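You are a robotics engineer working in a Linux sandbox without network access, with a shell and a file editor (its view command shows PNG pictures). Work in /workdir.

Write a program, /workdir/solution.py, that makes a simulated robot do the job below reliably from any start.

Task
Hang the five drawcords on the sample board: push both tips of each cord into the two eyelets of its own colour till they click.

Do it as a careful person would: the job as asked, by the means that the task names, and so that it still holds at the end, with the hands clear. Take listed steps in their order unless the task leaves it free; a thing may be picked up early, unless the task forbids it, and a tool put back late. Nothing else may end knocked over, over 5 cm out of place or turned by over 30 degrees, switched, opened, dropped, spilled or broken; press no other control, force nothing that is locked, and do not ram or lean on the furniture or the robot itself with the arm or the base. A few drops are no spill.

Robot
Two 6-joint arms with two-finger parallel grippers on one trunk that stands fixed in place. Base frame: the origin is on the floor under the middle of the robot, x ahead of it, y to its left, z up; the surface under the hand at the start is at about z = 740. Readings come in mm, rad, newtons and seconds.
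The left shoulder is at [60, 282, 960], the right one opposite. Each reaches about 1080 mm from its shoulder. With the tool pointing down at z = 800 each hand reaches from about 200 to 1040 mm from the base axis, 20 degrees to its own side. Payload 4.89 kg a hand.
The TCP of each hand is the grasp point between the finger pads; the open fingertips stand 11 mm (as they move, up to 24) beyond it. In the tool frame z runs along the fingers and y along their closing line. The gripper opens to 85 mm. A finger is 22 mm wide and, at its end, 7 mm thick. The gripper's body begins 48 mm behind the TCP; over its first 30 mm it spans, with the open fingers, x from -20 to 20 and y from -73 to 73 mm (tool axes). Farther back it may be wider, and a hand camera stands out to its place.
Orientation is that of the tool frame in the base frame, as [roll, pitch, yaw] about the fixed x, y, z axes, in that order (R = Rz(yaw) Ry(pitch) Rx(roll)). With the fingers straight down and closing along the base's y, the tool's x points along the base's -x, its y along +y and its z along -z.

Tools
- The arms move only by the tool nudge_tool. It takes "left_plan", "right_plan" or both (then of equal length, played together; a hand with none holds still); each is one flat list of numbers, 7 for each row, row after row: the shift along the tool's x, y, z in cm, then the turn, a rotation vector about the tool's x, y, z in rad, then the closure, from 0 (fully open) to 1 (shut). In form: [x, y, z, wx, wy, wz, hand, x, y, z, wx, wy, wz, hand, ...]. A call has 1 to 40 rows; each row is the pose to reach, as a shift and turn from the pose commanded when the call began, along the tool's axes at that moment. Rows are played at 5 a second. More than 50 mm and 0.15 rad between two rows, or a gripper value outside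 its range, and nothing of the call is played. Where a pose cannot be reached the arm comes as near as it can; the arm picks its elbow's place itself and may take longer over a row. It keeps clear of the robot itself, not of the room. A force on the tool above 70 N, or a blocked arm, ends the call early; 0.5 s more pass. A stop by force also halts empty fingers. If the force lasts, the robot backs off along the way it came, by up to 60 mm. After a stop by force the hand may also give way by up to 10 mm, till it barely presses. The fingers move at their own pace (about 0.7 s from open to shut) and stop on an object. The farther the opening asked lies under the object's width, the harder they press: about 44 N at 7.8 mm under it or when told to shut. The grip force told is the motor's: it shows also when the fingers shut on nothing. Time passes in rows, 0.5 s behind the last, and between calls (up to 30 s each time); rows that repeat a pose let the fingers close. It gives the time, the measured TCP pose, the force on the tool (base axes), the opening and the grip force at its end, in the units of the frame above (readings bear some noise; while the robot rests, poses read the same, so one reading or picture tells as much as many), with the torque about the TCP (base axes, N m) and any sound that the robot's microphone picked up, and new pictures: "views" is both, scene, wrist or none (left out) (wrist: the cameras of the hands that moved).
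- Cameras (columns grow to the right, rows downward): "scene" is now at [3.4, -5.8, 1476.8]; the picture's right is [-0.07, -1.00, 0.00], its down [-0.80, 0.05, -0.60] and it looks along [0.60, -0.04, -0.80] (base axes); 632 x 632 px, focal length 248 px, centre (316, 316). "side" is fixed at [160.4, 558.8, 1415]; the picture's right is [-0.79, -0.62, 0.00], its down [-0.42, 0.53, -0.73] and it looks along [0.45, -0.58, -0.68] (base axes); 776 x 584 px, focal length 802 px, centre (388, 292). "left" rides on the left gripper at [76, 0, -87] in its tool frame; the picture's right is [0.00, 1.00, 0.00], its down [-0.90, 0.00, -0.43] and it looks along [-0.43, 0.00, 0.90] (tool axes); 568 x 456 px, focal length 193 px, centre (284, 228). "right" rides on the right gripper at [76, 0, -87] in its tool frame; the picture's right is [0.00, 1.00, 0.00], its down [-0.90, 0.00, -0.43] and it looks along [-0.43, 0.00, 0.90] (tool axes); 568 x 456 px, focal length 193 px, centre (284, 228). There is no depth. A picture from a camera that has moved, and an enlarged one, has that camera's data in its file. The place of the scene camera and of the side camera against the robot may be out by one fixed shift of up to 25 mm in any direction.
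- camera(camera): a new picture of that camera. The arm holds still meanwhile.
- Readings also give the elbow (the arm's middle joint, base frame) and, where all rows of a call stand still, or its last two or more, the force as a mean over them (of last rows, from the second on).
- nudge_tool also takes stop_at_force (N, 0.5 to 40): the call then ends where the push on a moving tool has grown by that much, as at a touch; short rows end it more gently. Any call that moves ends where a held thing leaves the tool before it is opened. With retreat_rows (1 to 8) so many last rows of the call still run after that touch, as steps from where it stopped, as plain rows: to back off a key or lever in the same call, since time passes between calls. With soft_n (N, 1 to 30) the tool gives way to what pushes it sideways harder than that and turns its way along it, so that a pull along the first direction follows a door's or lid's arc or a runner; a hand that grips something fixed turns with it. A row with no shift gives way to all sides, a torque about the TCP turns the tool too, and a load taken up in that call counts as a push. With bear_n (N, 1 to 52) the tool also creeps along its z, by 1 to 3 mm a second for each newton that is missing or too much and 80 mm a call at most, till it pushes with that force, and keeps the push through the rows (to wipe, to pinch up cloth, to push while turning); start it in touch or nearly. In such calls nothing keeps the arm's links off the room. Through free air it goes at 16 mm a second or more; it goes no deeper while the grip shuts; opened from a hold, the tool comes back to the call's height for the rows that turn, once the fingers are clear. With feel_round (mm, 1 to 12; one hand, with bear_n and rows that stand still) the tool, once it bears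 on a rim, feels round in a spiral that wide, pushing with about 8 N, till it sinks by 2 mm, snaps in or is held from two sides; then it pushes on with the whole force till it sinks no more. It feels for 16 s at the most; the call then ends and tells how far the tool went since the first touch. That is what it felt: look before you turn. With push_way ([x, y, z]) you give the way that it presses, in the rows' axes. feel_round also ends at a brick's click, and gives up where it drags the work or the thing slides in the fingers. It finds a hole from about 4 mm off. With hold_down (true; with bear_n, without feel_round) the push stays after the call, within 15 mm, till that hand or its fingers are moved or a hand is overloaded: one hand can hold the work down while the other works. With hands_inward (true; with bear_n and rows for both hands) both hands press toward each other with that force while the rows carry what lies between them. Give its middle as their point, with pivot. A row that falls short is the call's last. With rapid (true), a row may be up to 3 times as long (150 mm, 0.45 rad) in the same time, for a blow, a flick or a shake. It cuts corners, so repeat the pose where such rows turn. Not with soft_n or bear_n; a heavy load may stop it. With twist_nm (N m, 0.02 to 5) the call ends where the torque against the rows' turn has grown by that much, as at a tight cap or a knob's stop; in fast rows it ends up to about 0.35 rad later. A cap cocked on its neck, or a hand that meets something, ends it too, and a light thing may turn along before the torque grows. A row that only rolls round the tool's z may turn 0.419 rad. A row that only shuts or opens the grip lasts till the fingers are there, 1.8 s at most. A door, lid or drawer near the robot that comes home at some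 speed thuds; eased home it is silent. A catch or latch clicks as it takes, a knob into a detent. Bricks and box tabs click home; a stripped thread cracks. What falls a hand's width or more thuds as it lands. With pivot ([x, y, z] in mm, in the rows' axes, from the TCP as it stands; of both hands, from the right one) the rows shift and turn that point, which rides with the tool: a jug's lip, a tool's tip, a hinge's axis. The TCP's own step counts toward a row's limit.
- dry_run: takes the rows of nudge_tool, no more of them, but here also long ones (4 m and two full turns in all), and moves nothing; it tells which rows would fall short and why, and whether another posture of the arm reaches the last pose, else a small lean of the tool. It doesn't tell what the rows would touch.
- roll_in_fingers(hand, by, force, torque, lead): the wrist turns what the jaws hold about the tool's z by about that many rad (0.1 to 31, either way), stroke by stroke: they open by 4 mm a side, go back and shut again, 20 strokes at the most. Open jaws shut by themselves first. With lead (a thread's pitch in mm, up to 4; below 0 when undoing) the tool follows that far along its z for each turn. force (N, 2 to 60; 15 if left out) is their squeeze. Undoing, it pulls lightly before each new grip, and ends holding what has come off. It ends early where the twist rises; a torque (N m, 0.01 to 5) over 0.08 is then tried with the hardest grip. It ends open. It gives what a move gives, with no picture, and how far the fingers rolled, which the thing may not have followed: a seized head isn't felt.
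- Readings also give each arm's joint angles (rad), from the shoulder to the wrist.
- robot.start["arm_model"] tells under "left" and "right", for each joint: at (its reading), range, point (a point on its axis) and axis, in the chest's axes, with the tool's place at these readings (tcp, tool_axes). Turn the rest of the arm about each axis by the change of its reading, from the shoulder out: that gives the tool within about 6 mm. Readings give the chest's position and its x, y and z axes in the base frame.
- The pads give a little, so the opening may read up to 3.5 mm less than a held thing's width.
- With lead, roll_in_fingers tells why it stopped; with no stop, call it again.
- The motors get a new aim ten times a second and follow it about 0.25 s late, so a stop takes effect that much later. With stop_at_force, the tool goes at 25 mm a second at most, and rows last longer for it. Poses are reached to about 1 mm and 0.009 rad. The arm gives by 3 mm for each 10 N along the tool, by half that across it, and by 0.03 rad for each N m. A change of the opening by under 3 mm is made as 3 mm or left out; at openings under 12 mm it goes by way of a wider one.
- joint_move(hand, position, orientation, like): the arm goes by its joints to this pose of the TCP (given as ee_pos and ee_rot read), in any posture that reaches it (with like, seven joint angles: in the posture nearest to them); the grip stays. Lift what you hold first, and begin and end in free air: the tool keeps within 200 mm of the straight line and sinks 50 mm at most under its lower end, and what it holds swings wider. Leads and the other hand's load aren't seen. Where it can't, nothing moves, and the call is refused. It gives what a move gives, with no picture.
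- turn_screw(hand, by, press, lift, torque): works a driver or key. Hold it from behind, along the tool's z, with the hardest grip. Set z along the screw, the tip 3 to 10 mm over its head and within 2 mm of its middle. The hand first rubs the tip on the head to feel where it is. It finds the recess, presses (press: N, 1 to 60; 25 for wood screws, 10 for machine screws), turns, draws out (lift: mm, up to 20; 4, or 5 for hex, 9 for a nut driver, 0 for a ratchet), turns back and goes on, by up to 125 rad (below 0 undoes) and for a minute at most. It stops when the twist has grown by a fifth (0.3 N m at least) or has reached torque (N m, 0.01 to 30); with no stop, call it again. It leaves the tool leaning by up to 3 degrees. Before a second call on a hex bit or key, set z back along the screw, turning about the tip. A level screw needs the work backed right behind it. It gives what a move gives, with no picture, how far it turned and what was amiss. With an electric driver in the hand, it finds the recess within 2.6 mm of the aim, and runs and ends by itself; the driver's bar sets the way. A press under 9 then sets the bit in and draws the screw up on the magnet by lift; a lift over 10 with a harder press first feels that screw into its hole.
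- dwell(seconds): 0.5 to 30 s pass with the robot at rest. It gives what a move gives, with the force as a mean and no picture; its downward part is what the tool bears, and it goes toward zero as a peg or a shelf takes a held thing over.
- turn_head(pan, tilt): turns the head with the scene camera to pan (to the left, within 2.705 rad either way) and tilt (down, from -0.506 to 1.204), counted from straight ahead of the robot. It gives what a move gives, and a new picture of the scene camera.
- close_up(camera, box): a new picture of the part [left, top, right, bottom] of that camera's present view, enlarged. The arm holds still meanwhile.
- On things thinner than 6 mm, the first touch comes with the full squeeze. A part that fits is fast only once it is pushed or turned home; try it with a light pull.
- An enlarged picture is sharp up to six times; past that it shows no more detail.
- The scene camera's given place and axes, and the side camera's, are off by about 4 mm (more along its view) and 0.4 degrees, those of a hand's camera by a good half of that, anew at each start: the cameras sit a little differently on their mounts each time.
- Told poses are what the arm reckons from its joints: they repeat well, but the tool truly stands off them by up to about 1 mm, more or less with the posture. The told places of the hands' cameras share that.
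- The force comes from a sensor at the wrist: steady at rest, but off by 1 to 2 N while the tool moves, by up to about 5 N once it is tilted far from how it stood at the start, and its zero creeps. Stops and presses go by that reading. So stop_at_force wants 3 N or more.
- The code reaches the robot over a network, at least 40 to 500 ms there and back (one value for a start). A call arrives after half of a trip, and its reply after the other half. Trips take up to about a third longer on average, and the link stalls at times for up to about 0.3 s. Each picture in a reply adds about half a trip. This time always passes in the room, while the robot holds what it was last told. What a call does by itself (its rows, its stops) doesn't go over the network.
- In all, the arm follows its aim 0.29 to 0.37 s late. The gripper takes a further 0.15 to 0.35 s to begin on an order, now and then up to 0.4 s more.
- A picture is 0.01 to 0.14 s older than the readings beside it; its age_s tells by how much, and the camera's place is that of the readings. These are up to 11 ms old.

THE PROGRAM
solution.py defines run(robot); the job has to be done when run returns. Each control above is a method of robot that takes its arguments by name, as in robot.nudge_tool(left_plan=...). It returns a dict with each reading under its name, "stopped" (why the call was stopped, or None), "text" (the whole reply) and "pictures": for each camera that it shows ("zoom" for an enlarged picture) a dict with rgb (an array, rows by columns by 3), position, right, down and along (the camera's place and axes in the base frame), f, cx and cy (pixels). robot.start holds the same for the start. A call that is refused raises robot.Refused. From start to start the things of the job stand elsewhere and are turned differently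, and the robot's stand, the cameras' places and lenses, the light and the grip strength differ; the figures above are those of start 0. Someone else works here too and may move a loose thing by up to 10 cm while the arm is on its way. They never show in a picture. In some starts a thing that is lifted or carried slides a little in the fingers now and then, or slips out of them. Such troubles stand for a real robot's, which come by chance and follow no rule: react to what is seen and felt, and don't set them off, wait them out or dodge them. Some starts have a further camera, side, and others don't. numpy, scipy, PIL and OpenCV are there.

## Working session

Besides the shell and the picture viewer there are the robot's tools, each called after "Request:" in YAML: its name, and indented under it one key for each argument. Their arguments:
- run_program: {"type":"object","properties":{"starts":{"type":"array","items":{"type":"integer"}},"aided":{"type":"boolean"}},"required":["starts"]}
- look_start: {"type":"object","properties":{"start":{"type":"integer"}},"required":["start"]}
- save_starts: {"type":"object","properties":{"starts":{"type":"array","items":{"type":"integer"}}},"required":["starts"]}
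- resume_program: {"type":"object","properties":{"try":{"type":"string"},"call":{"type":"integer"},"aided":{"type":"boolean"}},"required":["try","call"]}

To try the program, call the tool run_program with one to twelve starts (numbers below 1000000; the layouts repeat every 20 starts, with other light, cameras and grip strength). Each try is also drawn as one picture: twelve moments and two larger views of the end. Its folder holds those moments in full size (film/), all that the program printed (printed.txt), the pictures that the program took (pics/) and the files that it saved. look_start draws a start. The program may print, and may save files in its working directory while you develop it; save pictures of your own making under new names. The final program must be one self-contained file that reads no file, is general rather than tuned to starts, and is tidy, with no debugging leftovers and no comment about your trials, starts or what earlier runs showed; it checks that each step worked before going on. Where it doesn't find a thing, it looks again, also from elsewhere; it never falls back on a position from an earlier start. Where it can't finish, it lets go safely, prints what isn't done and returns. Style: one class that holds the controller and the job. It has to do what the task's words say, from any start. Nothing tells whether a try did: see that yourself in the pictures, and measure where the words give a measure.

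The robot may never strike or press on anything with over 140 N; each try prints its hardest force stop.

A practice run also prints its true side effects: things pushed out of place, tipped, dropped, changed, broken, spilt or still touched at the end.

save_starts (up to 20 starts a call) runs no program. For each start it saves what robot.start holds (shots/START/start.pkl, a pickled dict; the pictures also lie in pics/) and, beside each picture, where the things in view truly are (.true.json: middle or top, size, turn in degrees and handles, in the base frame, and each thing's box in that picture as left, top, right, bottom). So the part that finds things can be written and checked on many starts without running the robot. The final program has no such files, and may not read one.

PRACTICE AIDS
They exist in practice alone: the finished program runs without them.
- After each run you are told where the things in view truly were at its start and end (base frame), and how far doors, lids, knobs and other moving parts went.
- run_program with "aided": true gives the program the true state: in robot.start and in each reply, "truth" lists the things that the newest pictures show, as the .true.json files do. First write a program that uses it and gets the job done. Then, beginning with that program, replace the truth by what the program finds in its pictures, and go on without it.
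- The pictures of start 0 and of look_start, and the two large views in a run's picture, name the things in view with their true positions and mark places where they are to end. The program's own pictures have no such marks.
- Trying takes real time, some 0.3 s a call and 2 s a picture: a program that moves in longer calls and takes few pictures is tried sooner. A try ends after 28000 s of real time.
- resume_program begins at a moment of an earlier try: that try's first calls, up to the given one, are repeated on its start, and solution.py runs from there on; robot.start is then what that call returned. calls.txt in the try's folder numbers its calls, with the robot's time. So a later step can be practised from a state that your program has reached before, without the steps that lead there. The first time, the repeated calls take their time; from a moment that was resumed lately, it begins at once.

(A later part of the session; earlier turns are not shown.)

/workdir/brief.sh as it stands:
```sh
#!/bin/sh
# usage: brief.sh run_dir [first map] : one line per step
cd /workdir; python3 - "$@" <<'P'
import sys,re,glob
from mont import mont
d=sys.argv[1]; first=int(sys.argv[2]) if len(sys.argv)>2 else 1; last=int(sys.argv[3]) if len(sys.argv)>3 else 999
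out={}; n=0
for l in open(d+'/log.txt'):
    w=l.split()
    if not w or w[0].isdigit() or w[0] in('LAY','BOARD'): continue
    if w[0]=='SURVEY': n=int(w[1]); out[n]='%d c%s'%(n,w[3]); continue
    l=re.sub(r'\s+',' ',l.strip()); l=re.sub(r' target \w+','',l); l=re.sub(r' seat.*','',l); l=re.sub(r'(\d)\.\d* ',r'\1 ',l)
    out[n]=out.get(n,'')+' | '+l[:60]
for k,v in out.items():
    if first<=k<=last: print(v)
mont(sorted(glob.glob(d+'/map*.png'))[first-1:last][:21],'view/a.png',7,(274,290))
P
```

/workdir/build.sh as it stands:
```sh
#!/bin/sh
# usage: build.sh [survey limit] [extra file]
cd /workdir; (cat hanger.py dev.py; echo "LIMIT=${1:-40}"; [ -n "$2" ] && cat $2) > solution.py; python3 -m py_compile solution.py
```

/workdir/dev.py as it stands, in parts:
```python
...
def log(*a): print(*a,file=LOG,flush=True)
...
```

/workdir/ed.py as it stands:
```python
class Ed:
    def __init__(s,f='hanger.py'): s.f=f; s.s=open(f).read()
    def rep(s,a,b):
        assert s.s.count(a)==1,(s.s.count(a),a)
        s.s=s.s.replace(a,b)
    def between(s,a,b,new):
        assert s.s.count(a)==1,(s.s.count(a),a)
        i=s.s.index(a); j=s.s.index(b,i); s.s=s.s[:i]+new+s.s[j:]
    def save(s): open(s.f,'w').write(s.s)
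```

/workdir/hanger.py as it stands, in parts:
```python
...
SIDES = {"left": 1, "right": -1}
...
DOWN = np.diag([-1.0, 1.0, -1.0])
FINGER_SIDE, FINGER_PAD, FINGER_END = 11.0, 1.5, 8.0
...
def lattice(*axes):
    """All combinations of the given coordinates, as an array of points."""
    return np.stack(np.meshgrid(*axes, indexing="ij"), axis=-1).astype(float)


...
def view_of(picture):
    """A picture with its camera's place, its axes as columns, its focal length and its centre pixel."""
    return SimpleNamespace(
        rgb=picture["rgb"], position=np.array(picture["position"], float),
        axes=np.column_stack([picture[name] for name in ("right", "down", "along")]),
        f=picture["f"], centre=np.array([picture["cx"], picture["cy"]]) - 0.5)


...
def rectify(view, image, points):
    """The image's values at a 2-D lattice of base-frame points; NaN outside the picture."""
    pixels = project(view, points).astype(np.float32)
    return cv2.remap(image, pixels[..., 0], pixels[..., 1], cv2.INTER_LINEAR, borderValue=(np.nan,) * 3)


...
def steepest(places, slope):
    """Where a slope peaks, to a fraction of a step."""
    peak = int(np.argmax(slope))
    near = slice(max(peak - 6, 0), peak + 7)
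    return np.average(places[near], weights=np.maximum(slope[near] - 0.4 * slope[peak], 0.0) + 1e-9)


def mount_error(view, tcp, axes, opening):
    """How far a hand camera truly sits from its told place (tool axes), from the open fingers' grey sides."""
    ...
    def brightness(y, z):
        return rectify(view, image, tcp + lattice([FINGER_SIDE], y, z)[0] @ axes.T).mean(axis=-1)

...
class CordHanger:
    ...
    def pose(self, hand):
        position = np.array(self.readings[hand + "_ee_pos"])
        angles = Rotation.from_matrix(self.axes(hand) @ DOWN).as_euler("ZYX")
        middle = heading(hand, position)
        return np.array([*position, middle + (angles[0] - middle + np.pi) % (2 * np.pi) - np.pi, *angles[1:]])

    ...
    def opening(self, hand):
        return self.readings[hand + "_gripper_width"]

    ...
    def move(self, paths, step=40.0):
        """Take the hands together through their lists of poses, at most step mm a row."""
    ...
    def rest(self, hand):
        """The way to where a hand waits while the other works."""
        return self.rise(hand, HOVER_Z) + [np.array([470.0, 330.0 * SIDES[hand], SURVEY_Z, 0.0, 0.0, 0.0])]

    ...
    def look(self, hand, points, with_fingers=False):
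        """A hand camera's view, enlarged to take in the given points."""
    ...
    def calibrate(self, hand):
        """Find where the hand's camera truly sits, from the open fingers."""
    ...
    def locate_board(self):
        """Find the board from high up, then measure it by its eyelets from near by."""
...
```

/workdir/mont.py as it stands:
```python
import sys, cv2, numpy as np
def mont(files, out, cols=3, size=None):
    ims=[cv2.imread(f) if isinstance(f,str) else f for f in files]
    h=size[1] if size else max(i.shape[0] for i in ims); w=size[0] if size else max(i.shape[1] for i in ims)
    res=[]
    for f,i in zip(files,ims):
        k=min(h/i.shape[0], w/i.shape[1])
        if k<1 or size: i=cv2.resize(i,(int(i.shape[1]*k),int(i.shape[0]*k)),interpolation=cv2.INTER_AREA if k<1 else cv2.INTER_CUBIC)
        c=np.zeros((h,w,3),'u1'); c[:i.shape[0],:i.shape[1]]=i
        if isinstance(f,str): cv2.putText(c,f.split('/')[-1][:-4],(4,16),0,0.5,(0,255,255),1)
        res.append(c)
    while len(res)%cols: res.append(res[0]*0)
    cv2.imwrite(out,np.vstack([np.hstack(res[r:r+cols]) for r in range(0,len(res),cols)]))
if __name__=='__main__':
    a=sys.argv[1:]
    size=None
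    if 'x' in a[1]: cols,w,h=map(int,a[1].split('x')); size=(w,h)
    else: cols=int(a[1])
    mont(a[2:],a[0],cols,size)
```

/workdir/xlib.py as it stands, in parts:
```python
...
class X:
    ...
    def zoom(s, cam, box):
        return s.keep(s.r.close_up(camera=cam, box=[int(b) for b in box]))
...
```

```bash
cd /workdir && ./brief.sh runs/071_start217 1 8 | cut -c1-260 | head -60; sed -n 10,75p runs/071_start217/log.txt | sed -e "s/'push_way': \[[^]]*\]//" -e 's/(left hand): the force on the tool changed by as muc//' | cut -c1-210
```

```text
1 c14 | PICK left yellow [468 238 1.22] pinch
2 c34 | PICK left red [643 90 -0.04] tip | PLUG left 0 False t 18.6 | SETBACK the tip did not click into its eyelet
3 c65 | PICK left red [513 174 0.03] tip | SIGHT yaw 2 h 6 tilt 0 | PLUG left 0 False t 20.6 | SETBACK the tip did not click into its eyelet
4 c101 | PICK left red [378 143 1.4] pinch
5 c120 | PICK left red [470 173 -0.82] tip | PLUG left 0 False t 15.7 | SETBACK the tip did not click into its eyelet
6 c151 | PICK right white [526 -60 1.57] pinch
7 c171 | PICK left red [511 174 -0.02] tip | PLUG left 0 False t 17.3 | SETBACK the tip did not click into its eyelet
8 c202 | PICK left red [514 174 -0.02] tip | SIGHT yaw 0 h 6 tilt 0 | PLUG left 0 False t 16.9 | SETBACK the tip did not click into its eyelet
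    12 13.6 l 3 [ 559.9   159.7  1120.7    -0.01   -0.1    -0.  ] err [ 0.26 -0.68  0.7 ] F [0.4, -0.4, 0.3] w 85.2   
    12 13.6 r 3 [ 556.5  -179.7  1119.4    -0.01   -0.09   -0.  ] err [ 0.27 -0.09 -0.6 ] F [-0.1, 0.5, -0.3] w 85.2   
SURVEY 1 call 14 t 13.6 cpu 1.1 filled [] clicked 0 edge -499.0 {'red': 2469, 'yellow': 2286, 'blue': 2230, 'white': 2596, 'black': 1711}
  PICK left yellow [468.   238.     1.22] pinch target red
    15 19.4 r 14 [ 470.2  -329.6  1118.9    -0.     -0.     -0.01] err [ 0.2  0.4 -1.1] F [-0.1, 0.1, 0.5] w 85.2   
    15 19.4 l 14 [468.   238.3  879.4    1.22   0.    -0.  ] err [ 0.   0.3 -0.6] F [-0.1, -0.2, 0.7] w 21.2   
    17 21.8 l 4 [467.1  236.8  784.     1.22   0.     0.  ] err [-0.9 -0.2  0. ] F [0.5, -0.1, 0.7] w 21.2   
    18 24.2 l 9 [468.4  237.   764.2    1.23  -0.01   0.  ] err [0.4 0.  6.2] F [0.3, -0.4, 1.1] w 21.2 {'stop_at_force': 4.0}  9 h 
    19 25.2 l 1 [467.9  237.1  765.1    1.22   0.    -0.  ] err [-0.1  0.1 -0.1] F [0.4, -0.8, 0.3] w 21.2   
    20 26.8 l 1 [467.9  237.1  765.1    1.22   0.    -0.  ] err [0. 0. 0.] F [0.5, -0.5, 0.6] w 3.5   
  LAY [ 326.64 -137.3   780.2    -3.15    0.      0.  ] 1.56
    22 28.6 l 5 [438.   192.4  880.6    1.22   0.     0.  ] err [0.1 0.3 0.6] F [0.0, -0.5, -0.2] w 3.5   
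    23 37.4 l 40 [ 347.2   114.4  1089.     -2.44    0.01   -0.  ] err [ 0.5  -1.16 -1.  ] F [0.0, -0.3, 0.3] w 3.5   
    24 40.6 l 11 [328.1  101.   950.3   -3.15  -0.     0.01] err [-0.93  0.32  0.1 ] F [0.0, -0.8, 1.0] w 3.5   
    25 46.0 l 15 [ 327.1  -136.9   778.9    -3.15   -0.     -0.  ] err [ 0.46  0.4  -1.3 ] F [0.2, -0.2, 0.5] w 3.5   
    26 47.8 l 5 [ 326.5  -137.8   766.1    -3.15   -0.     -0.  ] err [-0.14 -0.5  -0.1 ] F [0.1, -0.1, 0.7] w 3.2 {'stop_at_force': 4.0}  
    27 49.2 l 1 [ 326.5  -137.8   766.2    -3.15   -0.     -0.  ] err [0.  0.  0.1] F [-0.2, -0.2, 0.4] w 21.2   
    28 50.8 l 4 [ 326.2  -137.2   880.4    -3.15    0.01    0.  ] err [-0.3  0.6  0.4] F [0.4, 0.0, 0.2] w 21.2   
    29 57.0 l 27 [ 559.5   161.9  1118.6    -0.01    0.26   -0.01] err [-0.14  1.52 -1.4 ] F [0.0, -0.6, 0.7] w 21.2   
    29 57.0 r 27 [ 556.3  -179.5  1120.     -0.01    0.25   -0.  ] err [0.07 0.11 0.  ] F [0.0, 0.1, 0.1] w 85.2   
    32 59.3 l 3 [ 560.1   159.4  1120.3    -0.01   -0.1     0.  ] err [ 0.46 -0.98  0.3 ] F [0.2, 0.1, 0.3] w 21.2   
    32 59.3 r 3 [ 555.6  -179.7  1120.8    -0.01   -0.1     0.  ] err [-0.63 -0.09  0.8 ] F [-0.2, 0.0, 0.1] w 85.2   
SURVEY 2 call 34 t 59.3 cpu 1.1 filled [] clicked 0 edge -499.0 {'red': 2515, 'yellow': 1999, 'blue': 2229, 'white': 2434, 'black': 1700}
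  PICK left red [643.39  90.33  -0.04] tip target red
    35 63.6 r 8 [ 470.1 -329.5 1119.8    0.     0.    -0. ] err [ 0.1  0.5 -0.2] F [-0.2, 0.4, -0.1] w 85.2   
    35 63.6 l 8 [643.    91.6  880.2   -0.04   0.     0.01] err [-0.39  1.27  0.2 ] F [0.3, -0.4, 1.1] w 21.2   
    37 66.0 l 4 [641.7   91.4  784.1   -0.07  -0.    -0.  ] err [ 0.06 -0.26  0.1 ] F [-0.3, -0.1, 0.3] w 21.2   
    38 68.4 l 9 [642.1   91.5  764.2   -0.08   0.01  -0.  ] err [ 0.46 -0.16  6.2 ] F [-0.5, -0.3, 0.9] w 21.2 {'stop_at_force': 4.0}  9 h 
    39 69.5 l 1 [640.8   91.2  765.2   -0.07  -0.     0.01] err [-0.84 -0.46  0.  ] F [-0.1, -0.3, 0.4] w 21.5   
    40 71.0 l 1 [640.9   91.3  765.1   -0.07  -0.     0.  ] err [ 0.1  0.1 -0.1] F [0.1, -0.2, 0.0] w 12.0   
  LAY [657.73 169.39 811.2   -0.01   0.     0.  ] 3.33
    42 72.9 l 5 [605.8   92.   880.1   -0.07   0.     0.01] err [-0.1  0.7  0.1] F [-0.2, 0.4, -0.5] w 12.0   
    43 77.7 l 20 [ 382.8   117.   1010.8    -0.01   -0.     -0.01] err [ 0.03  0.48 -0.4 ] F [0.0, 0.2, 0.0] w 12.0   
    44 83.8 l 18 [657.9  170.8  811.5   -0.     0.    -0.01] err [0.17 1.41 0.3 ] F [-0.3, 0.1, 0.6] w 11.5   
    45 84.7 l 1 [659.9  169.7  810.8   -0.01   0.01   0.01] err [-4.83  0.38 -0.4 ] F [-16.2, 2.7, 3.6] w 11.5   
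    46 86.6 l 20 [662.8  169.5  808.7   -0.01   0.03   0.01] err [-54.93   0.71  -2.5 ] F [0.1, 0.1, -0.1] w 11.5 {'stop_at_force': 22.0}  6 h 
    47 87.5 l 1 [663.2  169.4  807.8   -0.01   0.04   0.01] err [-2.23 -0.07 -0.9 ] F [-5.6, 0.3, 1.7] w 11.5   
    48 94.2 l 3 [668.   172.6  807.4   -0.01   0.04   0.02] err [ 4.8  3.2 -0.4] F [-0.3, -0.9, 0.5] w 11.5 {'bear_n': 8.0, , 'feel_round': 4.0}  3 (left hand): it sank and bears again, or is held from ['the le
    49 95.2 l 1 [666.3  172.6  806.1   -0.01   0.    -0.  ] err [ 1.29 -0.35  0.05] F [3.1, -2.1, -2.4] w 11.5   
    50 97.0 l 18 [668.9  172.6  806.7   -0.01   0.02   0.  ] err [-49.1    0.18   0.65] F [0.7, -0.2, 3.1] w 11.5 {'stop_at_force': 22.0}  5 h 
    51 98.0 l 1 [668.6  172.7  806.7   -0.01   0.    -0.  ] err [3.34 0.06 0.  ] F [8.5, -3.1, 0.2] w 11.5   
    52 99.0 l 1 [662.5  173.4  808.    -0.01   0.11   0.  ] err [-4.23  0.47 -1.23] F [0.2, -0.3, -0.1] w 11.5   
    53 101.4 l 20 [674.4  172.7  808.9   -0.01   0.11   0.  ] err [-45.33   0.3   -0.33] F [-4.7, -0.2, 1.7] w 11.5 {'stop_at_force': 22.0}  8 h 
    54 102.4 l 1 [667.5  172.7  808.6   -0.01   0.11  -0.  ] err [ 0.73 -0.08 -0.3 ] F [0.5, -2.3, 1.1] w 11.5   
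  PLUG left 0 False t 18.6 seat [-18.23   3.59  -2.6    0.     0.11  -0.  ]
  SETBACK the tip did not click into its eyelet
    55 106.0 l 14 [514.6  174.9  789.5   -0.01   0.     0.  ] err [-0.18  0.67 -0.7 ] F [0.2, -0.3, 0.3] w 11.5   
    56 108.6 l 9 [514.2  174.8  765.3   -0.01  -0.01  -0.01] err [-0.58  0.57  0.1 ] F [0.0, 0.3, 0.6] w 11.5 {'stop_at_force': 4.0}  
    57 110.2 l 1 [514.2  174.9  765.3   -0.01  -0.01  -0.01] err [0.  0.1 0. ] F [0.0, 0.5, 0.0] w 21.2   
    58 111.8 l 4 [514.6  174.   879.6   -0.01   0.     0.  ] err [ 0.4 -0.9 -0.4] F [0.2, -0.2, 0.1] w 21.2   
    59 113.8 r 1 [ 470.2 -329.6 1119.8    0.     0.    -0. ] err [-0.1  0.   0. ] F [-0.2, -0.1, -0.3] w 21.5   
    60 116.0 l 7 [ 559.2   160.1  1121.     -0.01    0.25    0.  ] err [-0.44 -0.28  1.  ] F [-0.2, -0.4, 0.5] w 21.2   
    60 116.0 r 7 [ 556.3  -179.7  1119.7    -0.01    0.25    0.  ] err [ 0.07 -0.09 -0.3 ] F [-0.3, 0.5, 0.4] w 21.5   
    63 118.2 l 3 [ 560.3   160.2  1119.6    -0.01   -0.1     0.  ] err [ 0.66 -0.18 -0.4 ] F [0.6, -0.8, 0.1] w 21.2   
    63 118.2 r 3 [ 555.7  -179.3  1120.3    -0.01   -0.09    0.  ] err [-0.53  0.31  0.3 ] F [-0.3, 0.8, -0.4] w 21.5   
SURVEY 3 call 65 t 118.2 cpu 1.0 filled [] clicked 0 edge -499.0 {'red': 2357, 'yellow': 1965, 'blue': 2232, 'white': 2624, 'black': 1685}
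  PICK left red [513.87 174.81   0.03] tip target red
    66 122.7 r 9 [ 470.  -329.5 1119.8   -0.    -0.     0. ] err [ 0.   0.5 -0.2] F [-0.8, 0.4, 0.0] w 21.5   
    66 122.7 l 9 [519.9   14.2  880.1    0.03  -0.    -0.  ] err [ 0.94 -0.69  0.1 ] F [0.1, -0.8, 0.5] w 21.2   
    68 124.9 r 5 [ 470.3 -330.9 1119.9    0.     0.     0. ] err [ 0.3 -0.9 -0.1] F [-0.3, 0.4, -0.2] w 21.5   
    68 124.9 l 5 [513.2  175.1  880.1    0.04   0.    -0.01] err [-0.67  0.29  0.1 ] F [0.1, 0.2, 0.4] w 21.2   
    70 126.9 r 4 [ 470.   -329.7  1120.6    -0.     -0.01   -0.01] err [0.  0.3 0.6] F [-0.2, 0.4, -0.6] w 21.5   
    70 126.9 l 4 [509.7  334.6  881.2    0.03   0.     0.  ] err [ 0.91 -0.13  1.2 ] F [0.1, -0.4, 0.2] w 21.2   
    72 129.8 l 5 [513.5  174.2  878.2    0.03   0.     0.01] err [-0.61 -0.33 -1.8 ] F [0.0, -0.1, 0.1] w 21.2   
  SIGHT yaw 2 h 6.2 tilt 0
    73 131.4 l 4 [514.9  174.1  784.1    0.04  -0.    -0.  ] err [ 0.79 -0.43  0.1 ] F [0.3, 0.0, 0.3] w 21.2   
```

View /workdir/view/a.png

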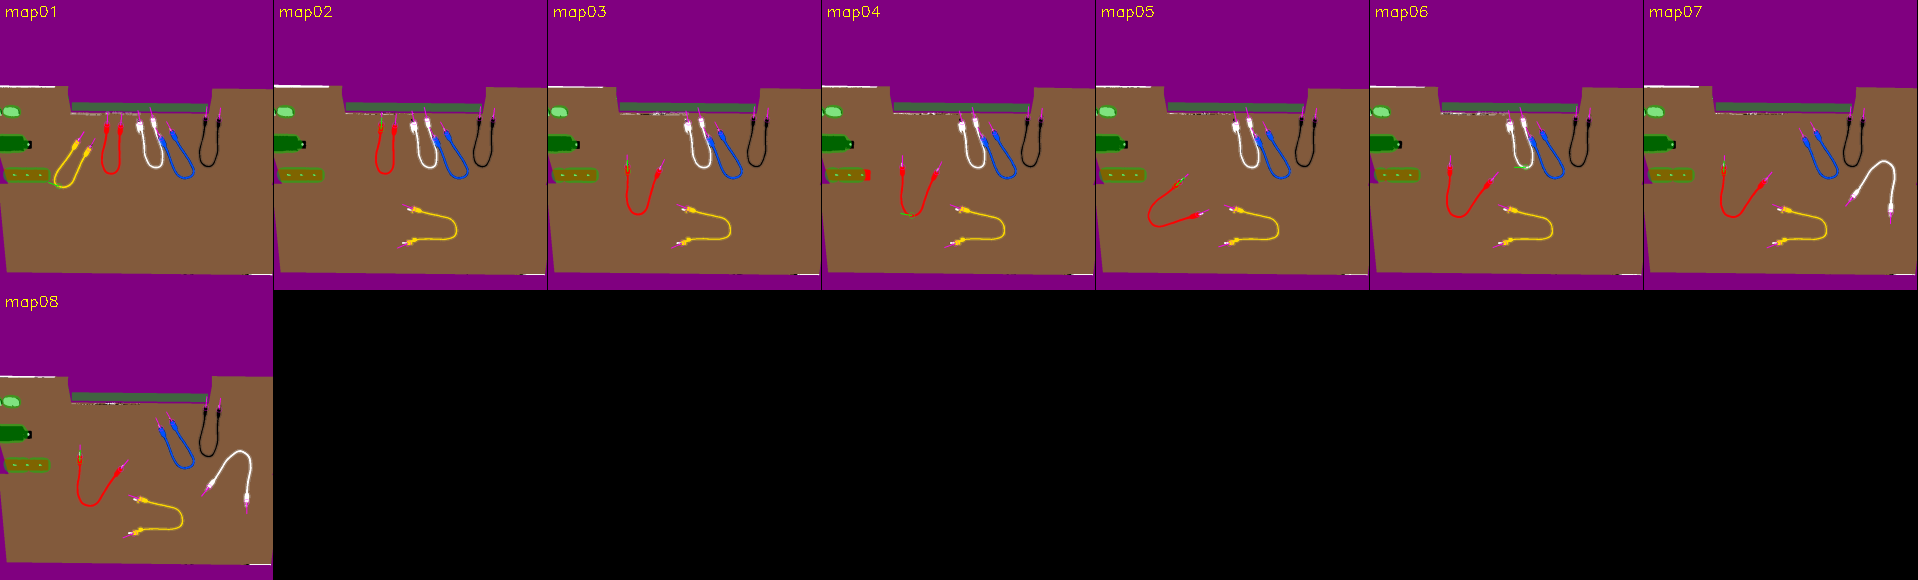

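```bash
cd /workdir && for d in runs/068_start217 runs/069_start217 runs/071_start217; do grep BOARD $d/log.txt; done; grep -h "BOARD" runs/06[4-9]*/log.txt | cut -c1-160; ls runs/071_start217/pics | head; ./brief.sh runs/071_start217 9 30 | cut -c1-240 | sed -n 9,30p
```

```text
BOARD [689.68  -7.7   -0.01] [0, 1, 2, 3, 4] {'left': array([ 1.1 , -0.09, -0.48]), 'right': array([ 0.84, -0.64, -2.81])}
BOARD [689.68  -7.87  -0.01] [0, 1, 2, 3, 4] {'left': array([ 1.1 , -0.09, -0.48]), 'right': array([ 0.84, -0.64, -2.81])}
BOARD [697.93 -11.02  -0.01] [0, 1, 2, 3, 4] {'left': array([ 0.77,  0.  , -0.91]), 'right': array([-4.7 , -3.77,  4.03])}
BOARD [690.18  -7.95   0.  ] [0, 1, 2, 3, 4] {'left': array([ 0.67,  2.67, -0.74]), 'right': array([-0.25,  0.09,  0.01])}
BOARD [740.61 -55.72  -0.  ] [0, 1, 2, 3, 4] {'left': array([ 4.82,  0.08, -3.39]), 'right': array([ 2.19,  1.05, -0.63])}
BOARD [689.19  -7.42   0.  ] [0, 1, 2, 3, 4] {'left': array([ 1.47,  5.2 , -2.57]), 'right': array([0.32, 0.01, 0.55])}
BOARD [740.38 -57.    -0.  ] [0, 1, 2, 3, 4] {'left': array([-2.07, -0.91,  0.5 ]), 'right': array([ 0.19,  0.06, -0.91])}
BOARD [690.6   -6.34  -0.  ] [0, 1, 2, 3, 4] {'left': array([ 0.38, -1.11, -4.23]), 'right': array([0.23, 0.18, 3.18])}
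BOARD [690.24  -7.57  -0.  ] [0, 1, 2, 3, 4] {'left': array([-1.47,  0.96, -0.43]), 'right': array([-2.62,  0.92,  3.99])}
BOARD [691.53  -8.02   0.  ] [0, 1, 2, 3, 4] {'left': array([-0.36, -2.22,  3.72]), 'right': array([ 0.14,  1.24, -2.98])}
BOARD [689.66  -7.42  -0.  ] [0, 1, 2, 3, 4] {'left': array([0.49, 1.6 , 0.05]), 'right': array([ 1.58, -0.78, -5.95])}
BOARD [690.3   -8.37  -0.  ] [0, 1, 2, 3, 4] {'left': array([2.3 , 0.24, 2.  ]), 'right': array([0.54, 0.15, 0.7 ])}
BOARD [740.36 -56.44   0.  ] [0, 1, 2, 3, 4] {'left': array([-3.61, -0.94,  0.37]), 'right': array([ 0.5 , -0.55, -0.02])}
BOARD [740.99 -56.33  -0.  ] [0, 1, 2, 3, 4] {'left': array([ 4.56, -0.33, -3.57]), 'right': array([ 1.81,  0.36, -0.53])}
BOARD [740.85 -59.31   0.  ] [0, 1, 2, 3, 4] {'left': array([-2.05, -0.85,  0.38]), 'right': array([ 0.  ,  0.09, -0.91])}
BOARD [740.36  -7.35  -0.  ] [0, 1, 2, 3, 4] {'left': array([ 1.48, -0.18,  1.83]), 'right': array([-0.86, -1.74,  2.54])}
BOARD [689.98  -8.78  -0.  ] [0, 1, 2, 3, 4] {'left': array([ 1.44, -0.77,  2.27]), 'right': array([-2.65,  0.58,  3.46])}
BOARD [691.36  -8.07   0.  ] [0, 1, 2, 3, 4] {'left': array([-0.37, -2.13,  3.84]), 'right': array([ 0.04,  1.25, -2.86])}
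BOARD [738.49  -7.39  -0.  ] [0, 1, 2, 3, 4] {'left': array([ 2.36,  0.27, -1.53]), 'right': array([-1.57,  0.12, -1.96])}
BOARD [690.87  -7.15  -0.01] [0, 1, 2, 3, 4] {'left': array([2.28, 0.88, 1.81]), 'right': array([-1.71, -0.54,  6.88])}
BOARD [689.73  -8.56   0.01] [0, 1, 2, 3, 4] {'left': array([-4.18,  3.49,  2.91]), 'right': array([-3.09, -0.85,  0.18])}
BOARD [690.45  -7.19  -0.  ] [0, 1, 2, 3, 4] {'left': array([-1.19, -2.09,  2.42]), 'right': array([ 0.85, -1.85, -5.78])}
BOARD [690.21  -7.71  -0.  ] [0, 1, 2, 3, 4] {'left': array([-1.74, -2.89,  2.06]), 'right': array([-0.56, -2.28,  1.28])}
BOARD [689.46  -7.77   0.  ] [0, 1, 2, 3, 4] {'left': array([ 0.82,  0.73, -1.92]), 'right': array([-4.16,  1.11,  0.79])}
BOARD [690.28  -6.9    0.01] [0, 1, 2, 3, 4] {'left': array([ 0.33,  0.68, -1.84]), 'right': array([-0.49,  1.76,  0.98])}
BOARD [690.4   -7.56  -0.  ] [0, 1, 2, 3, 4] {'left': array([ 1.57,  2.07, -3.23]), 'right': array([-3.55,  0.82, -0.18])}
BOARD [689.85  -8.59   0.  ] [0, 1, 2, 3, 4] {'left': array([1.5 , 2.56, 0.06]), 'right': array([ 1.12,  0.49, -0.75])}
BOARD [689.3   -8.42   0.  ] [0, 1, 2, 3, 4] {'left': array([-0.28, -0.26,  2.24]), 'right': array([-4.  , -2.15,  4.76])}
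BOARD [689.91  -7.8   -0.  ] [0, 1, 2, 3, 4] {'left': array([-1.59, -0.64,  2.47]), 'right': array([-0.95,  0.24, -0.17])}
BOARD [740.79  -7.37  -0.  ] [0, 1, 2, 3, 4] {'left': array([-3.66,  1.27,  1.79]), 'right': array([-1.13,  0.67,  5.03])}
BOARD [690.83  -6.98  -0.  ] [0, 1, 2, 3, 4] {'left': array([-0.45,  2.51,  3.18]), 'right': array([ 0.87,  0.58, -0.03])}
BOARD [740.65 -57.96   0.  ] [0, 1, 2, 3, 4] {'left': array([1.61, 0.83, 5.7 ]), 'right': array([-2.2 , -0.24,  5.25])}
BOARD [739.28 -57.1    0.01] [0, 1, 2, 3, 4] {'left': array([-0.67, -1.45,  1.64]), 'right': array([ 1.03,  0.47, -2.77])}
BOARD [690.49  -7.18   0.01] [0, 1, 2, 3, 4] {'left': array([ 0.36, -2.91,  1.39]), 'right': array([-1.28,  0.86,  2.93])}
BOARD [690.91  -7.09  -0.01] [0, 1, 2, 3, 4] {'left': array([-1.28, -0.63, -0.33]), 'right': array([1.86, 0.14, 3.05])}
BOARD [689.68  -7.7   -0.01] [0, 1, 2, 3, 4] {'left': array([ 1.1 , -0.09, -0.48]), 'right': array([ 0.84, -0.64, -2.81])}
BOARD [741.33 -59.07   0.01] [0, 1, 2, 3, 4] {'left': array([-2.72, -2.38,  0.76]), 'right': array([-0.02,  1.16,  6.55])}
BOARD [690.41  -5.46  -0.01] [0, 1, 2, 3, 4] {'left': array([-1.67, -1.1 ,  2.72]), 'right': array([ 0.63, -0.81,  2.1 ])}
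BOARD [689.84  -6.65   0.  ] [0, 1, 2, 3, 4] {'left': array([-1.62, -3.99, -1.06]), 'right': array([ 2.89, -0.33, -2.09])}
BOARD [689.42  -7.09  -0.  ] [0, 1, 2, 3, 4] {'left': array([-1.96, -3.28,  2.64]), 'right': array([ 0.67,  1.77, -2.58])}
BOARD [690.34  -9.11  -0.01] [0, 1, 2, 3, 4] {'left': array([ 2.69, -2.39,  0.21]), 'right': array([-2.59,  1.96,  3.09])}
BOARD [740.93 -57.89   0.01] [0, 1, 2, 3, 4] {'left': array([-0.54,  3.25,  4.57]), 'right': array([-1.81,  3.06,  3.61])}
BOARD [740.48 -58.48   0.01] [0, 1, 2, 3, 4] {'left': array([ 1.21, -2.96,  2.71]), 'right': array([-0.74, -0.9 , -1.92])}
BOARD [690.31  -6.65  -0.01] [0, 1, 2, 3, 4] {'left': array([-1.28, -0.63, -0.33]), 'right': array([1.7 , 0.48, 3.  ])}
BOARD [689.68  -7.87  -0.01] [0, 1, 2, 3, 4] {'left': array([ 1.1 , -0.09, -0.48]), 'right': array([ 0.84, -0.64, -2.81])}
000_left.json
000_left.png
000_right.json
000_right.png
000_scene.json
000_scene.png
000_side.json
000_side.png
002_zoom.json
002_zoom.png
17 c443 | PICK right yellow [ 335 -142 1.57] tip | PLUG right 2 True t 5.1
18 c464 | FREE yellow 2 [-198 -116.] -98 | FREE yellow 2 [-4 -6.] -4 | COMB left 2 | SETBACK the fingers met something beside the eyelet
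19 c475 | FREE yellow 2 [-5 -5.] 0 | FREE yellow 2 [-199 -116.] -100 | PICK left yellow [502 -12 -0.01] tip | SIGHT yaw -111 h 6 tilt 0 | PLUG left 3 True t 14.1 | UNFOLD True
20 c511 | PICK right blue [600 -81 0.47] tip | PLUG right 4 True t 5.2
21 c532 | FREE blue 4 [-195 -116.] -111 | FREE blue 4 [ -4 -15.] -5 | PICK right blue [509 -91 -1.93] tip | PLUG right 5 True t 14.3
22 c554 | PICK right black [ 530 -217 1.4] pinch
23 c573 | PICK right white [ 540 -332 1.05] pinch
24 c592 | PICK right white [ 492 -228 0.32] tip | PLUG right 6 True t 13.1
25 c617 | FREE white 6 [-141 -143.] -83 | PICK right white [ 554 -197 -1.45] tip | PLUG right 7 True t 5.1
26 c635 | PICK right black [272 -96 1.93] tip | PLUG right 8 True t 14.5
27 c660 | FREE black 8 [-209 -113.] -112 | PICK right black [ 493 -249 -1.96] tip | PLUG right 9 True t 13.8
28 c682 | PRESS left 1 | SETBACK the fingers met something beside the eyelet
29 c693 | PRESS left 3 | SETBACK a move was stopped: stopped in row 9 (left hand): th
30 c703
```

```bash
cd /workdir && ls runs/071_start217/pics | head -16; ls runs/069_start217/pics | head -18 | tail -10; cat runs/071_start217/pics/003_zoom.json; python3 - <<'E'
import cv2,numpy as np,glob
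fs=sorted(glob.glob('/workdir/runs/071_start217/pics/*zoom.png'))[:2]+sorted(glob.glob('/workdir/runs/069_start217/pics/*zoom.png'))[:4]
print(fs)
ims=[cv2.imread(f) for f in fs]; print([i.shape for i in ims])
ims=[cv2.resize(i,(900,int(900*i.shape[0]/i.shape[1]))) for i in ims[:4]]
h=min(i.shape[0] for i in ims)
im=np.vstack([np.hstack([i[:h] for i in ims[:2]]),np.hstack([i[:h] for i in ims[2:4]])])
cv2.imwrite('/workdir/view/a.png',(255*(im/255.)**0.6).astype('u1'))
E
```

```text
000_left.json
000_left.png
000_right.json
000_right.png
000_scene.json
000_scene.png
000_side.json
000_side.png
002_zoom.json
002_zoom.png
003_zoom.json
003_zoom.png
007_zoom.json
007_zoom.png
009_zoom.json
009_zoom.png
002_zoom.json
002_zoom.png
003_zoom.json
003_zoom.png
007_zoom.json
007_zoom.png
009_zoom.json
009_zoom.png
012_zoom.json
012_zoom.png
{"position": [394.7, -330.7, 1206.9], "right": [0.003, 1.0, 0.0039], "down": [0.9026, -0.0043, 0.4304], "along": [0.4305, 0.0023, -0.9026], "f": 457.5, "cx": 284.0, "cy": 136.9, "age_s": 0.077}['/workdir/runs/071_start217/pics/002_zoom.png', '/workdir/runs/071_start217/pics/003_zoom.png', '/workdir/runs/069_start217/pics/002_zoom.png', '/workdir/runs/069_start217/pics/003_zoom.png', '/workdir/runs/069_start217/pics/007_zoom.png', '/workdir/runs/069_start217/pics/009_zoom.png']
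[(456, 568, 3), (456, 568, 3), (456, 568, 3), (456, 568, 3), (456, 568, 3), (456, 568, 3)]
```

View /workdir/view/a.png

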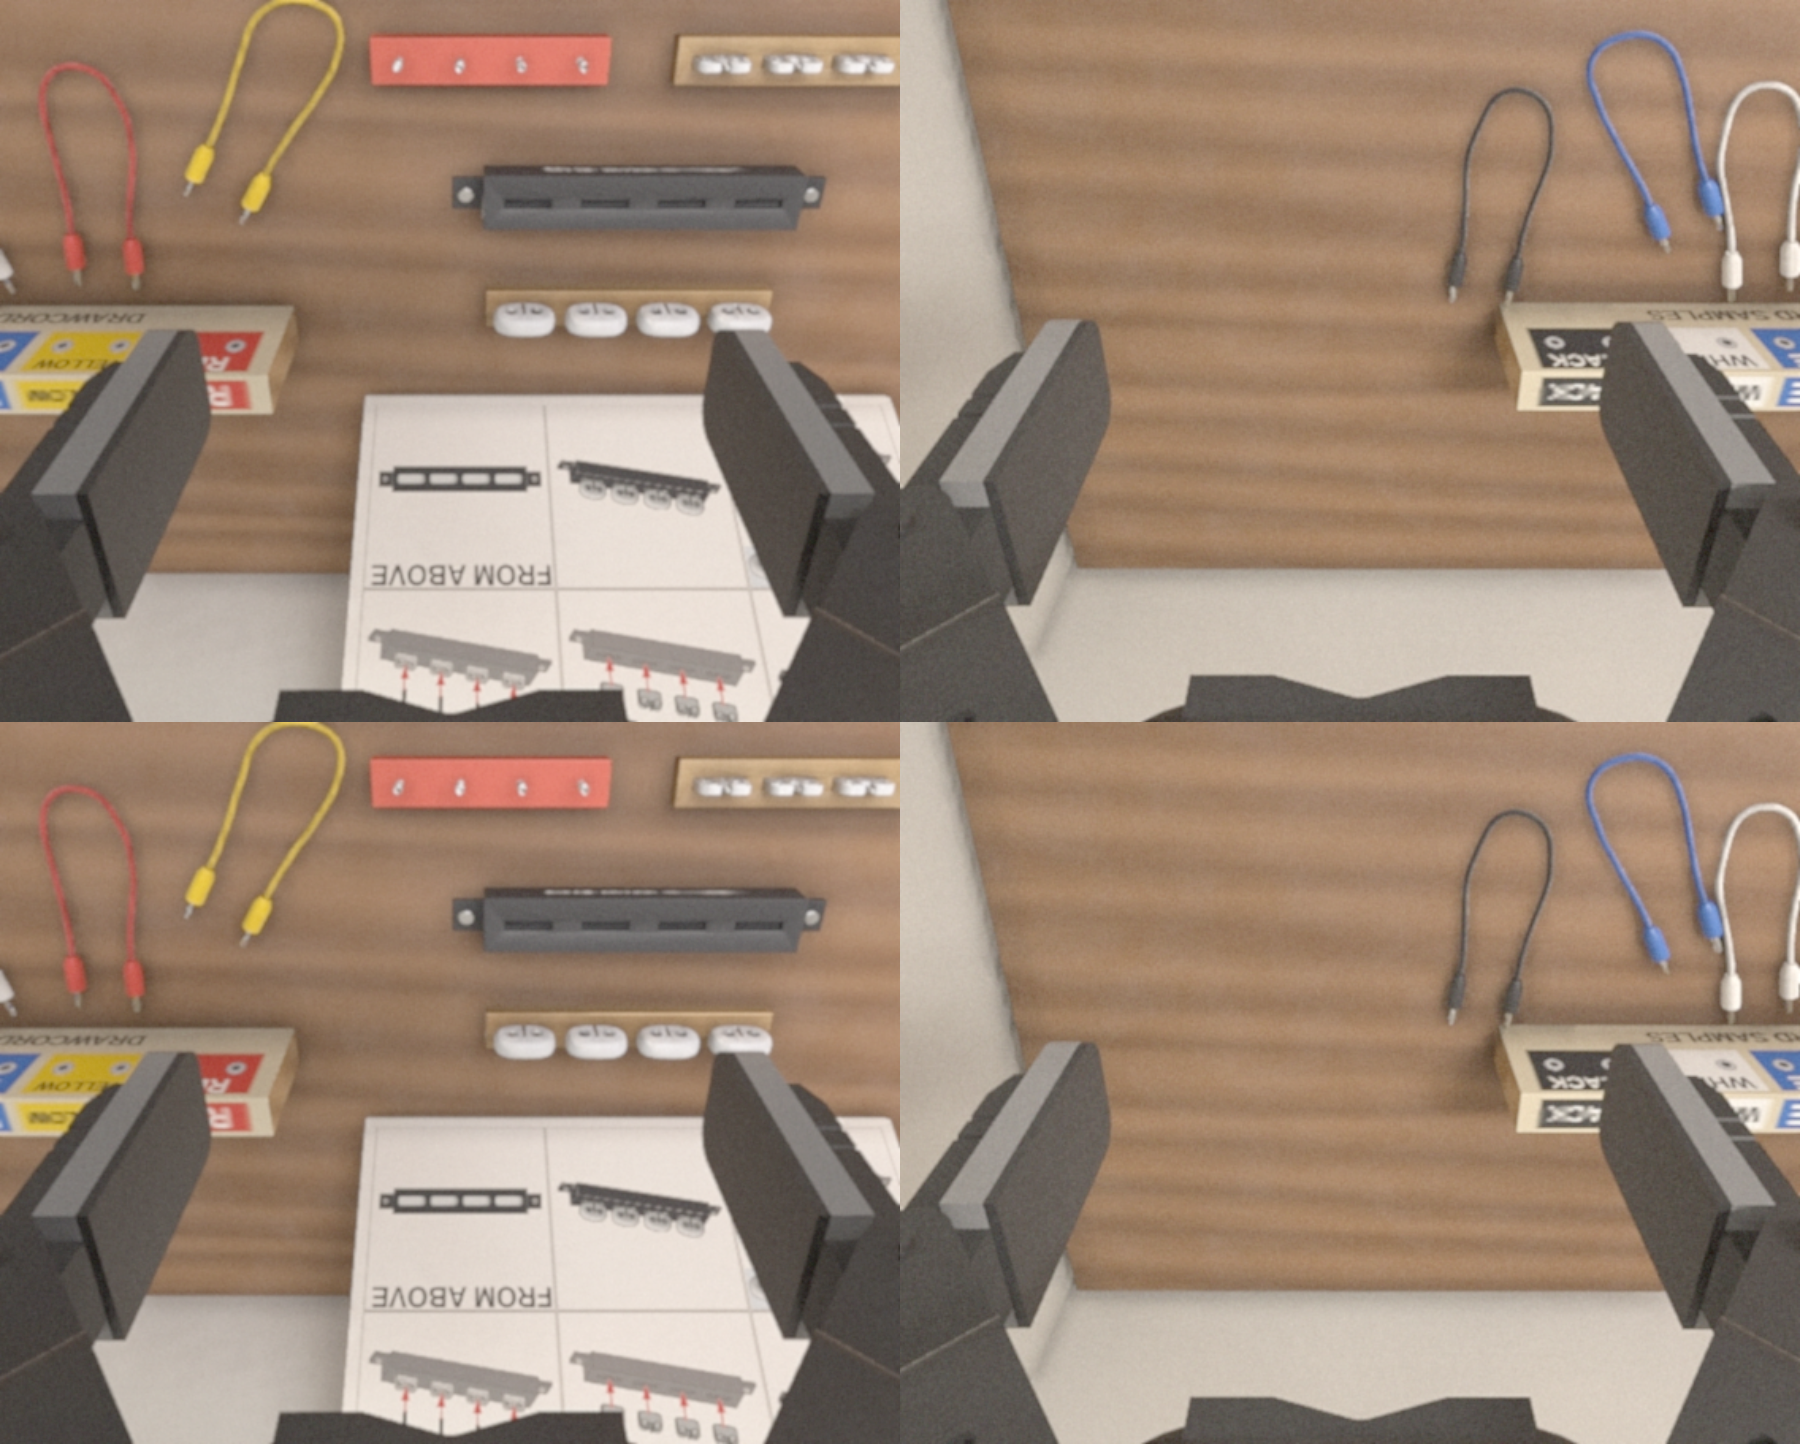

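```bash
cd /workdir && cat > t16.py <<'E'
import sys,json,re,glob,cv2,numpy as np
import hanger as H
from hanger import *
def load(run,hand,k):
    fs=sorted(glob.glob(run+'/pics/*zoom.json')); j=json.load(open(fs[k])); j['rgb']=cv2.imread(fs[k][:-4]+'png')[:,:,::-1]
    l=[x for x in open(run+'/log.txt').read().split('\n')[:2] if x.split()[2]==hand[0]][0]
    p=np.array([float(v) for v in re.search(r'\[([^\]]*)\]',l).group(1).split()])
    v=view_of(j)
    j0=json.load(open(run+'/pics/000_%s.json'%hand)); j0['rgb']=None; v0=view_of(j0)
    axes=v.axes@v0.axes.T@DOWN
    return v,p[:3],axes
if __name__=='__main__':
  for run in ('runs/069_start217','runs/071_start217'):
    view,tcp,axes=load(run,'right',1)
    print(mount_error(view,tcp,axes,85.2))
    image=np.log(view.rgb.astype(np.float32)+4); edge=85.2/2+FINGER_PAD
    across=edge+np.arange(-8.,8.,0.1); middle=np.arange(-12.,-4.,0.5)
    b=lambda y,z: rectify(view,image,tcp+lattice([FINGER_SIDE],y,z)[0]@axes.T).mean(axis=-1)
    for sign in (1,-1):
        rim,side,link=(np.nan_to_num(b(sign*(across+s),middle).mean(axis=1)) for s in (0,2.5,6.5))
        sc=ndimage.gaussian_filter1d(rim,2.5,order=1)*(side-link).clip(0)
        np.set_printoptions(precision=2,suppress=True,linewidth=220)
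        print(sign,rim[::5]); print('   ',(100*sc)[::5])
E
python3 t16.py
```

```text
[ 0.81307122 -0.56288486 -2.75945629]
1 [3.76 3.76 3.76 3.74 3.74 3.75 3.75 3.72 3.75 3.74 3.71 3.7  3.71 3.74 3.83 3.79 4.28 4.74 4.75 4.75 4.74 4.74 4.73 4.74 4.74 4.76 4.55 3.87 3.84 3.86 3.83 3.86]
    [ 0.   -0.   -0.   -0.    0.    0.   -0.   -0.    0.   -0.   -0.    0.    0.    0.3   0.26  2.77 10.49  3.27  0.1  -0.13 -0.   -0.    0.   -0.    0.   -0.   -0.   -0.   -0.   -0.    0.   -0.02]
-1 [4.01 4.   3.99 4.   4.   4.01 3.99 3.99 3.98 3.99 3.99 3.9  3.87 3.87 4.48 4.76 4.75 4.75 4.74 4.75 4.75 4.74 4.74 4.75 4.52 3.76 3.73 3.74 3.77 3.77 3.79 4.27]
    [-0.   -0.   -0.    0.    0.   -0.   -0.   -0.    0.    0.   -0.   -0.32  0.04  5.11 10.69  1.79 -0.01  0.01 -0.07  0.   -0.   -0.    0.   -0.   -0.   -0.    0.    0.    0.    0.02  0.09  0.25]
[-4.79 -3.69  4.18]
1 [3.75 3.76 3.73 3.74 3.74 3.73 3.7  3.75 3.72 3.7  3.7  3.71 3.77 3.81 3.78 4.44 4.74 4.74 4.73 4.73 4.73 4.73 4.73 4.73 4.75 4.4  3.83 3.83 3.85 3.82 3.85 3.98]
    [ 0.   -0.   -0.    0.   -0.   -0.    0.    0.   -0.   -0.   -0.    0.    0.52 -0.07  4.82  9.76  1.97  0.02 -0.11 -0.   -0.    0.   -0.    0.   -0.   -0.   -0.    0.   -0.    0.    0.11 58.97]
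-1 [4.01 4.01 3.99 3.97 3.98 3.99 4.   3.98 3.97 3.96 3.98 3.99 3.91 3.86 3.86 4.31 4.75 4.75 4.75 4.74 4.74 4.74 4.74 4.74 4.75 4.63 3.84 3.71 3.73 3.75 3.76 3.79]
    [ 0.   -0.04 -0.   -0.    0.    0.   -0.   -0.   -0.   -0.    0.   -0.   -0.19 -0.15  3.24 11.25  3.17  0.03  0.06 -0.11  0.   -0.   -0.    0.   -0.   -0.   -0.   -0.    0.    0.01  0.02  0.04]
```

```bash
cd /workdir && python3 - <<'E'
from ed import Ed
e=Ed()
e.rep('''        rim, side, link = (np.nan_to_num(brightness(sign * (across + shift), middle).mean(axis=1))
                           for shift in (0.0, 2.5, 6.5))
        inner = steepest(across, ndimage.gaussian_filter1d(rim, 2.5, order=1) * (side - link).clip(0.0))
''','''        rim, side, link = (brightness(sign * (across + shift), middle).mean(axis=1) for shift in (0.0, 2.5, 6.5))
        inner = steepest(across, ndimage.gaussian_filter1d(rim, 2.5, order=1) * (side - link).clip(0.0))
''')
e.rep('''    peak = int(np.argmax(slope))
''','''    slope = np.nan_to_num(slope)
    peak = int(np.argmax(slope))
''')
e.between('''    def calibrate(self, hand):''','''    def locate_board(self):''','''    def calibrate(self):
        """Find where the hands' cameras truly sit, from the open fingers seen against several backgrounds."""
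        errors = {hand: [] for hand in SIDES}
        for pitch in (0.0, 0.1, 0.2, 0.3, 0.4):
            self.move({hand: [pose + (0, 0, 0, 0, pitch, 0) for pose in self.rest(hand)] for hand in SIDES})
            for hand in SIDES:
                tcp, axes = self.pose(hand)[:3], self.axes(hand)
                view = self.look(hand, tcp + lattice([FINGER_SIDE], [-62, 62], [-18, 22]) @ axes.T, with_fingers=True)
                error = mount_error(view, tcp, axes, self.opening(hand))
                errors[hand] += [] if error is None else [error]
        self.mount.update({hand: np.median(found, axis=0) for hand, found in errors.items() if found})

''')
e.rep('''            self.move({hand: self.rest(hand) for hand in SIDES})
            for hand in SIDES:
                self.calibrate(hand)
''','''            self.calibrate()
''')
e.rep("for above in (150.0, 35.0)]})","for above in (150.0, 48.0)]})")
e.save()
E
python3 t16.py | grep -v "^ \|^1\|^-1"; ./brief.sh runs/071_start203 1 3 | cut -c1-200 | head -4; sed -n 12,30p runs/071_start203/log.txt | cut -c1-180
```

```text
[ 0.81307122 -0.56288486 -2.75945629]
[ 0.81  0.04 -2.96]
1 c14 | PICK left yellow [503 247 1.57] pinch
2 c34 | PICK left red [614 102 0 ] tip | PLUG left 0 True t 5.2
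3 c55 | FREE red 0 [-185 -115.] -106 | PICK left red [509 72 -1.86] tip | PLUG left 1 True t 5.3
SURVEY 1 call 14 t 12.9 cpu 1.1 filled [] clicked 0 edge -501.0 {'red': 2416, 'yellow': 2000, 'blue': 2327, 'white': 2377, 'black': 2446}
  PICK left yellow [503.   247.     1.57] pinch target red
    15 18.9 r 17 [ 470.2  -329.4  1119.4     0.      0.01   -0.  ] err [ 0.2  0.6 -0.6] F [0.5, 0.3, -0.3] w 85.1   
    15 18.9 l 17 [504.2  246.8  879.4    1.57   0.    -0.  ] err [ 1.2 -0.2 -0.6] F [0.5, 0.3, 0.4] w 21.4   
    17 21.1 l 4 [501.   246.   783.5    1.57  -0.     0.  ] err [-1.   0.  -0.5] F [0.0, -0.2, -0.3] w 21.4   
    18 23.6 l 9 [502.6  245.9  764.1    1.57   0.     0.  ] err [ 0.6 -0.1  6.1] F [0.2, 0.0, 1.2] w 21.4 {'stop_at_force': 4.0}  9 (left hand): the force on the tool changed by as
    19 24.6 l 1 [501.5  245.9  765.3    1.57   0.     0.  ] err [-0.5 -0.1  0.2] F [-0.3, 0.7, -0.3] w 21.4   
    20 26.1 l 1 [501.8  245.8  765.3    1.57   0.     0.  ] err [ 0.3 -0.1  0. ] F [-0.4, 0.3, -0.2] w 3.6   
  LAY [ 319.7  -136.17  780.1    -3.14    0.      0.  ] 1.57
    22 27.9 l 5 [521.4  176.3  880.4    1.57   0.     0.  ] err [-0.4  0.5  0.4] F [0.4, -0.7, -0.1] w 3.6   
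    23 36.7 l 40 [ 365.4   119.8  1089.1    -2.08   -0.      0.01] err [-0.29  1.21 -0.9 ] F [0.6, 0.0, -0.2] w 3.3   
    24 40.2 l 14 [319.7  102.1  950.2   -3.15  -0.    -0.01] err [-0.79  0.27  0.1 ] F [0.2, 0.3, -0.4] w 3.3   
    25 45.6 l 15 [ 319.5  -137.1   780.4    -3.15    0.      0.  ] err [-0.2  -0.93  0.3 ] F [-0.7, 1.0, 0.2] w 3.3   
    26 47.4 l 5 [ 319.5  -136.1   766.9    -3.15    0.      0.  ] err [-0.2   0.07  0.8 ] F [0.6, -0.2, 0.3] w 3.3 {'stop_at_force': 4.0}  
    27 48.7 l 1 [ 319.4  -136.1   765.8    -3.15    0.      0.  ] err [-0.1  0.  -1.1] F [0.7, 0.1, -0.1] w 21.1   
    28 50.3 l 4 [ 319.9  -135.3   880.6    -3.15    0.      0.  ] err [0.5 0.8 0.6] F [-0.2, 0.9, -1.3] w 21.1   
    29 56.4 l 27 [ 551.6   163.4  1118.3    -0.      0.25   -0.  ] err [ 0.91  0.33 -1.7 ] F [0.0, -0.6, -1.2] w 21.1   
    29 56.4 r 27 [ 549.   -176.6  1119.6    -0.01    0.25   -0.  ] err [-0.56  0.33 -0.4 ] F [0.8, -0.3, -0.6] w 85.1   
    32 58.5 l 3 [ 550.6  163.2 1120.2   -0.    -0.1   -0. ] err [-0.09  0.13  0.2 ] F [0.8, -0.1, 0.0] w 21.1   
```

View /workdir/view/a.png

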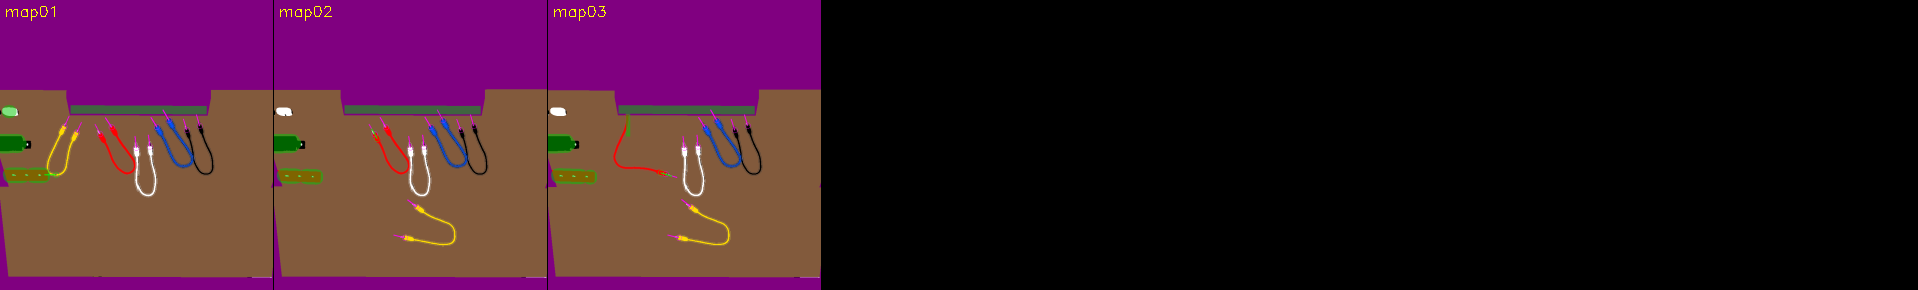

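```bash
cd /workdir && ./build.sh 45
```

```text
(no output)
```

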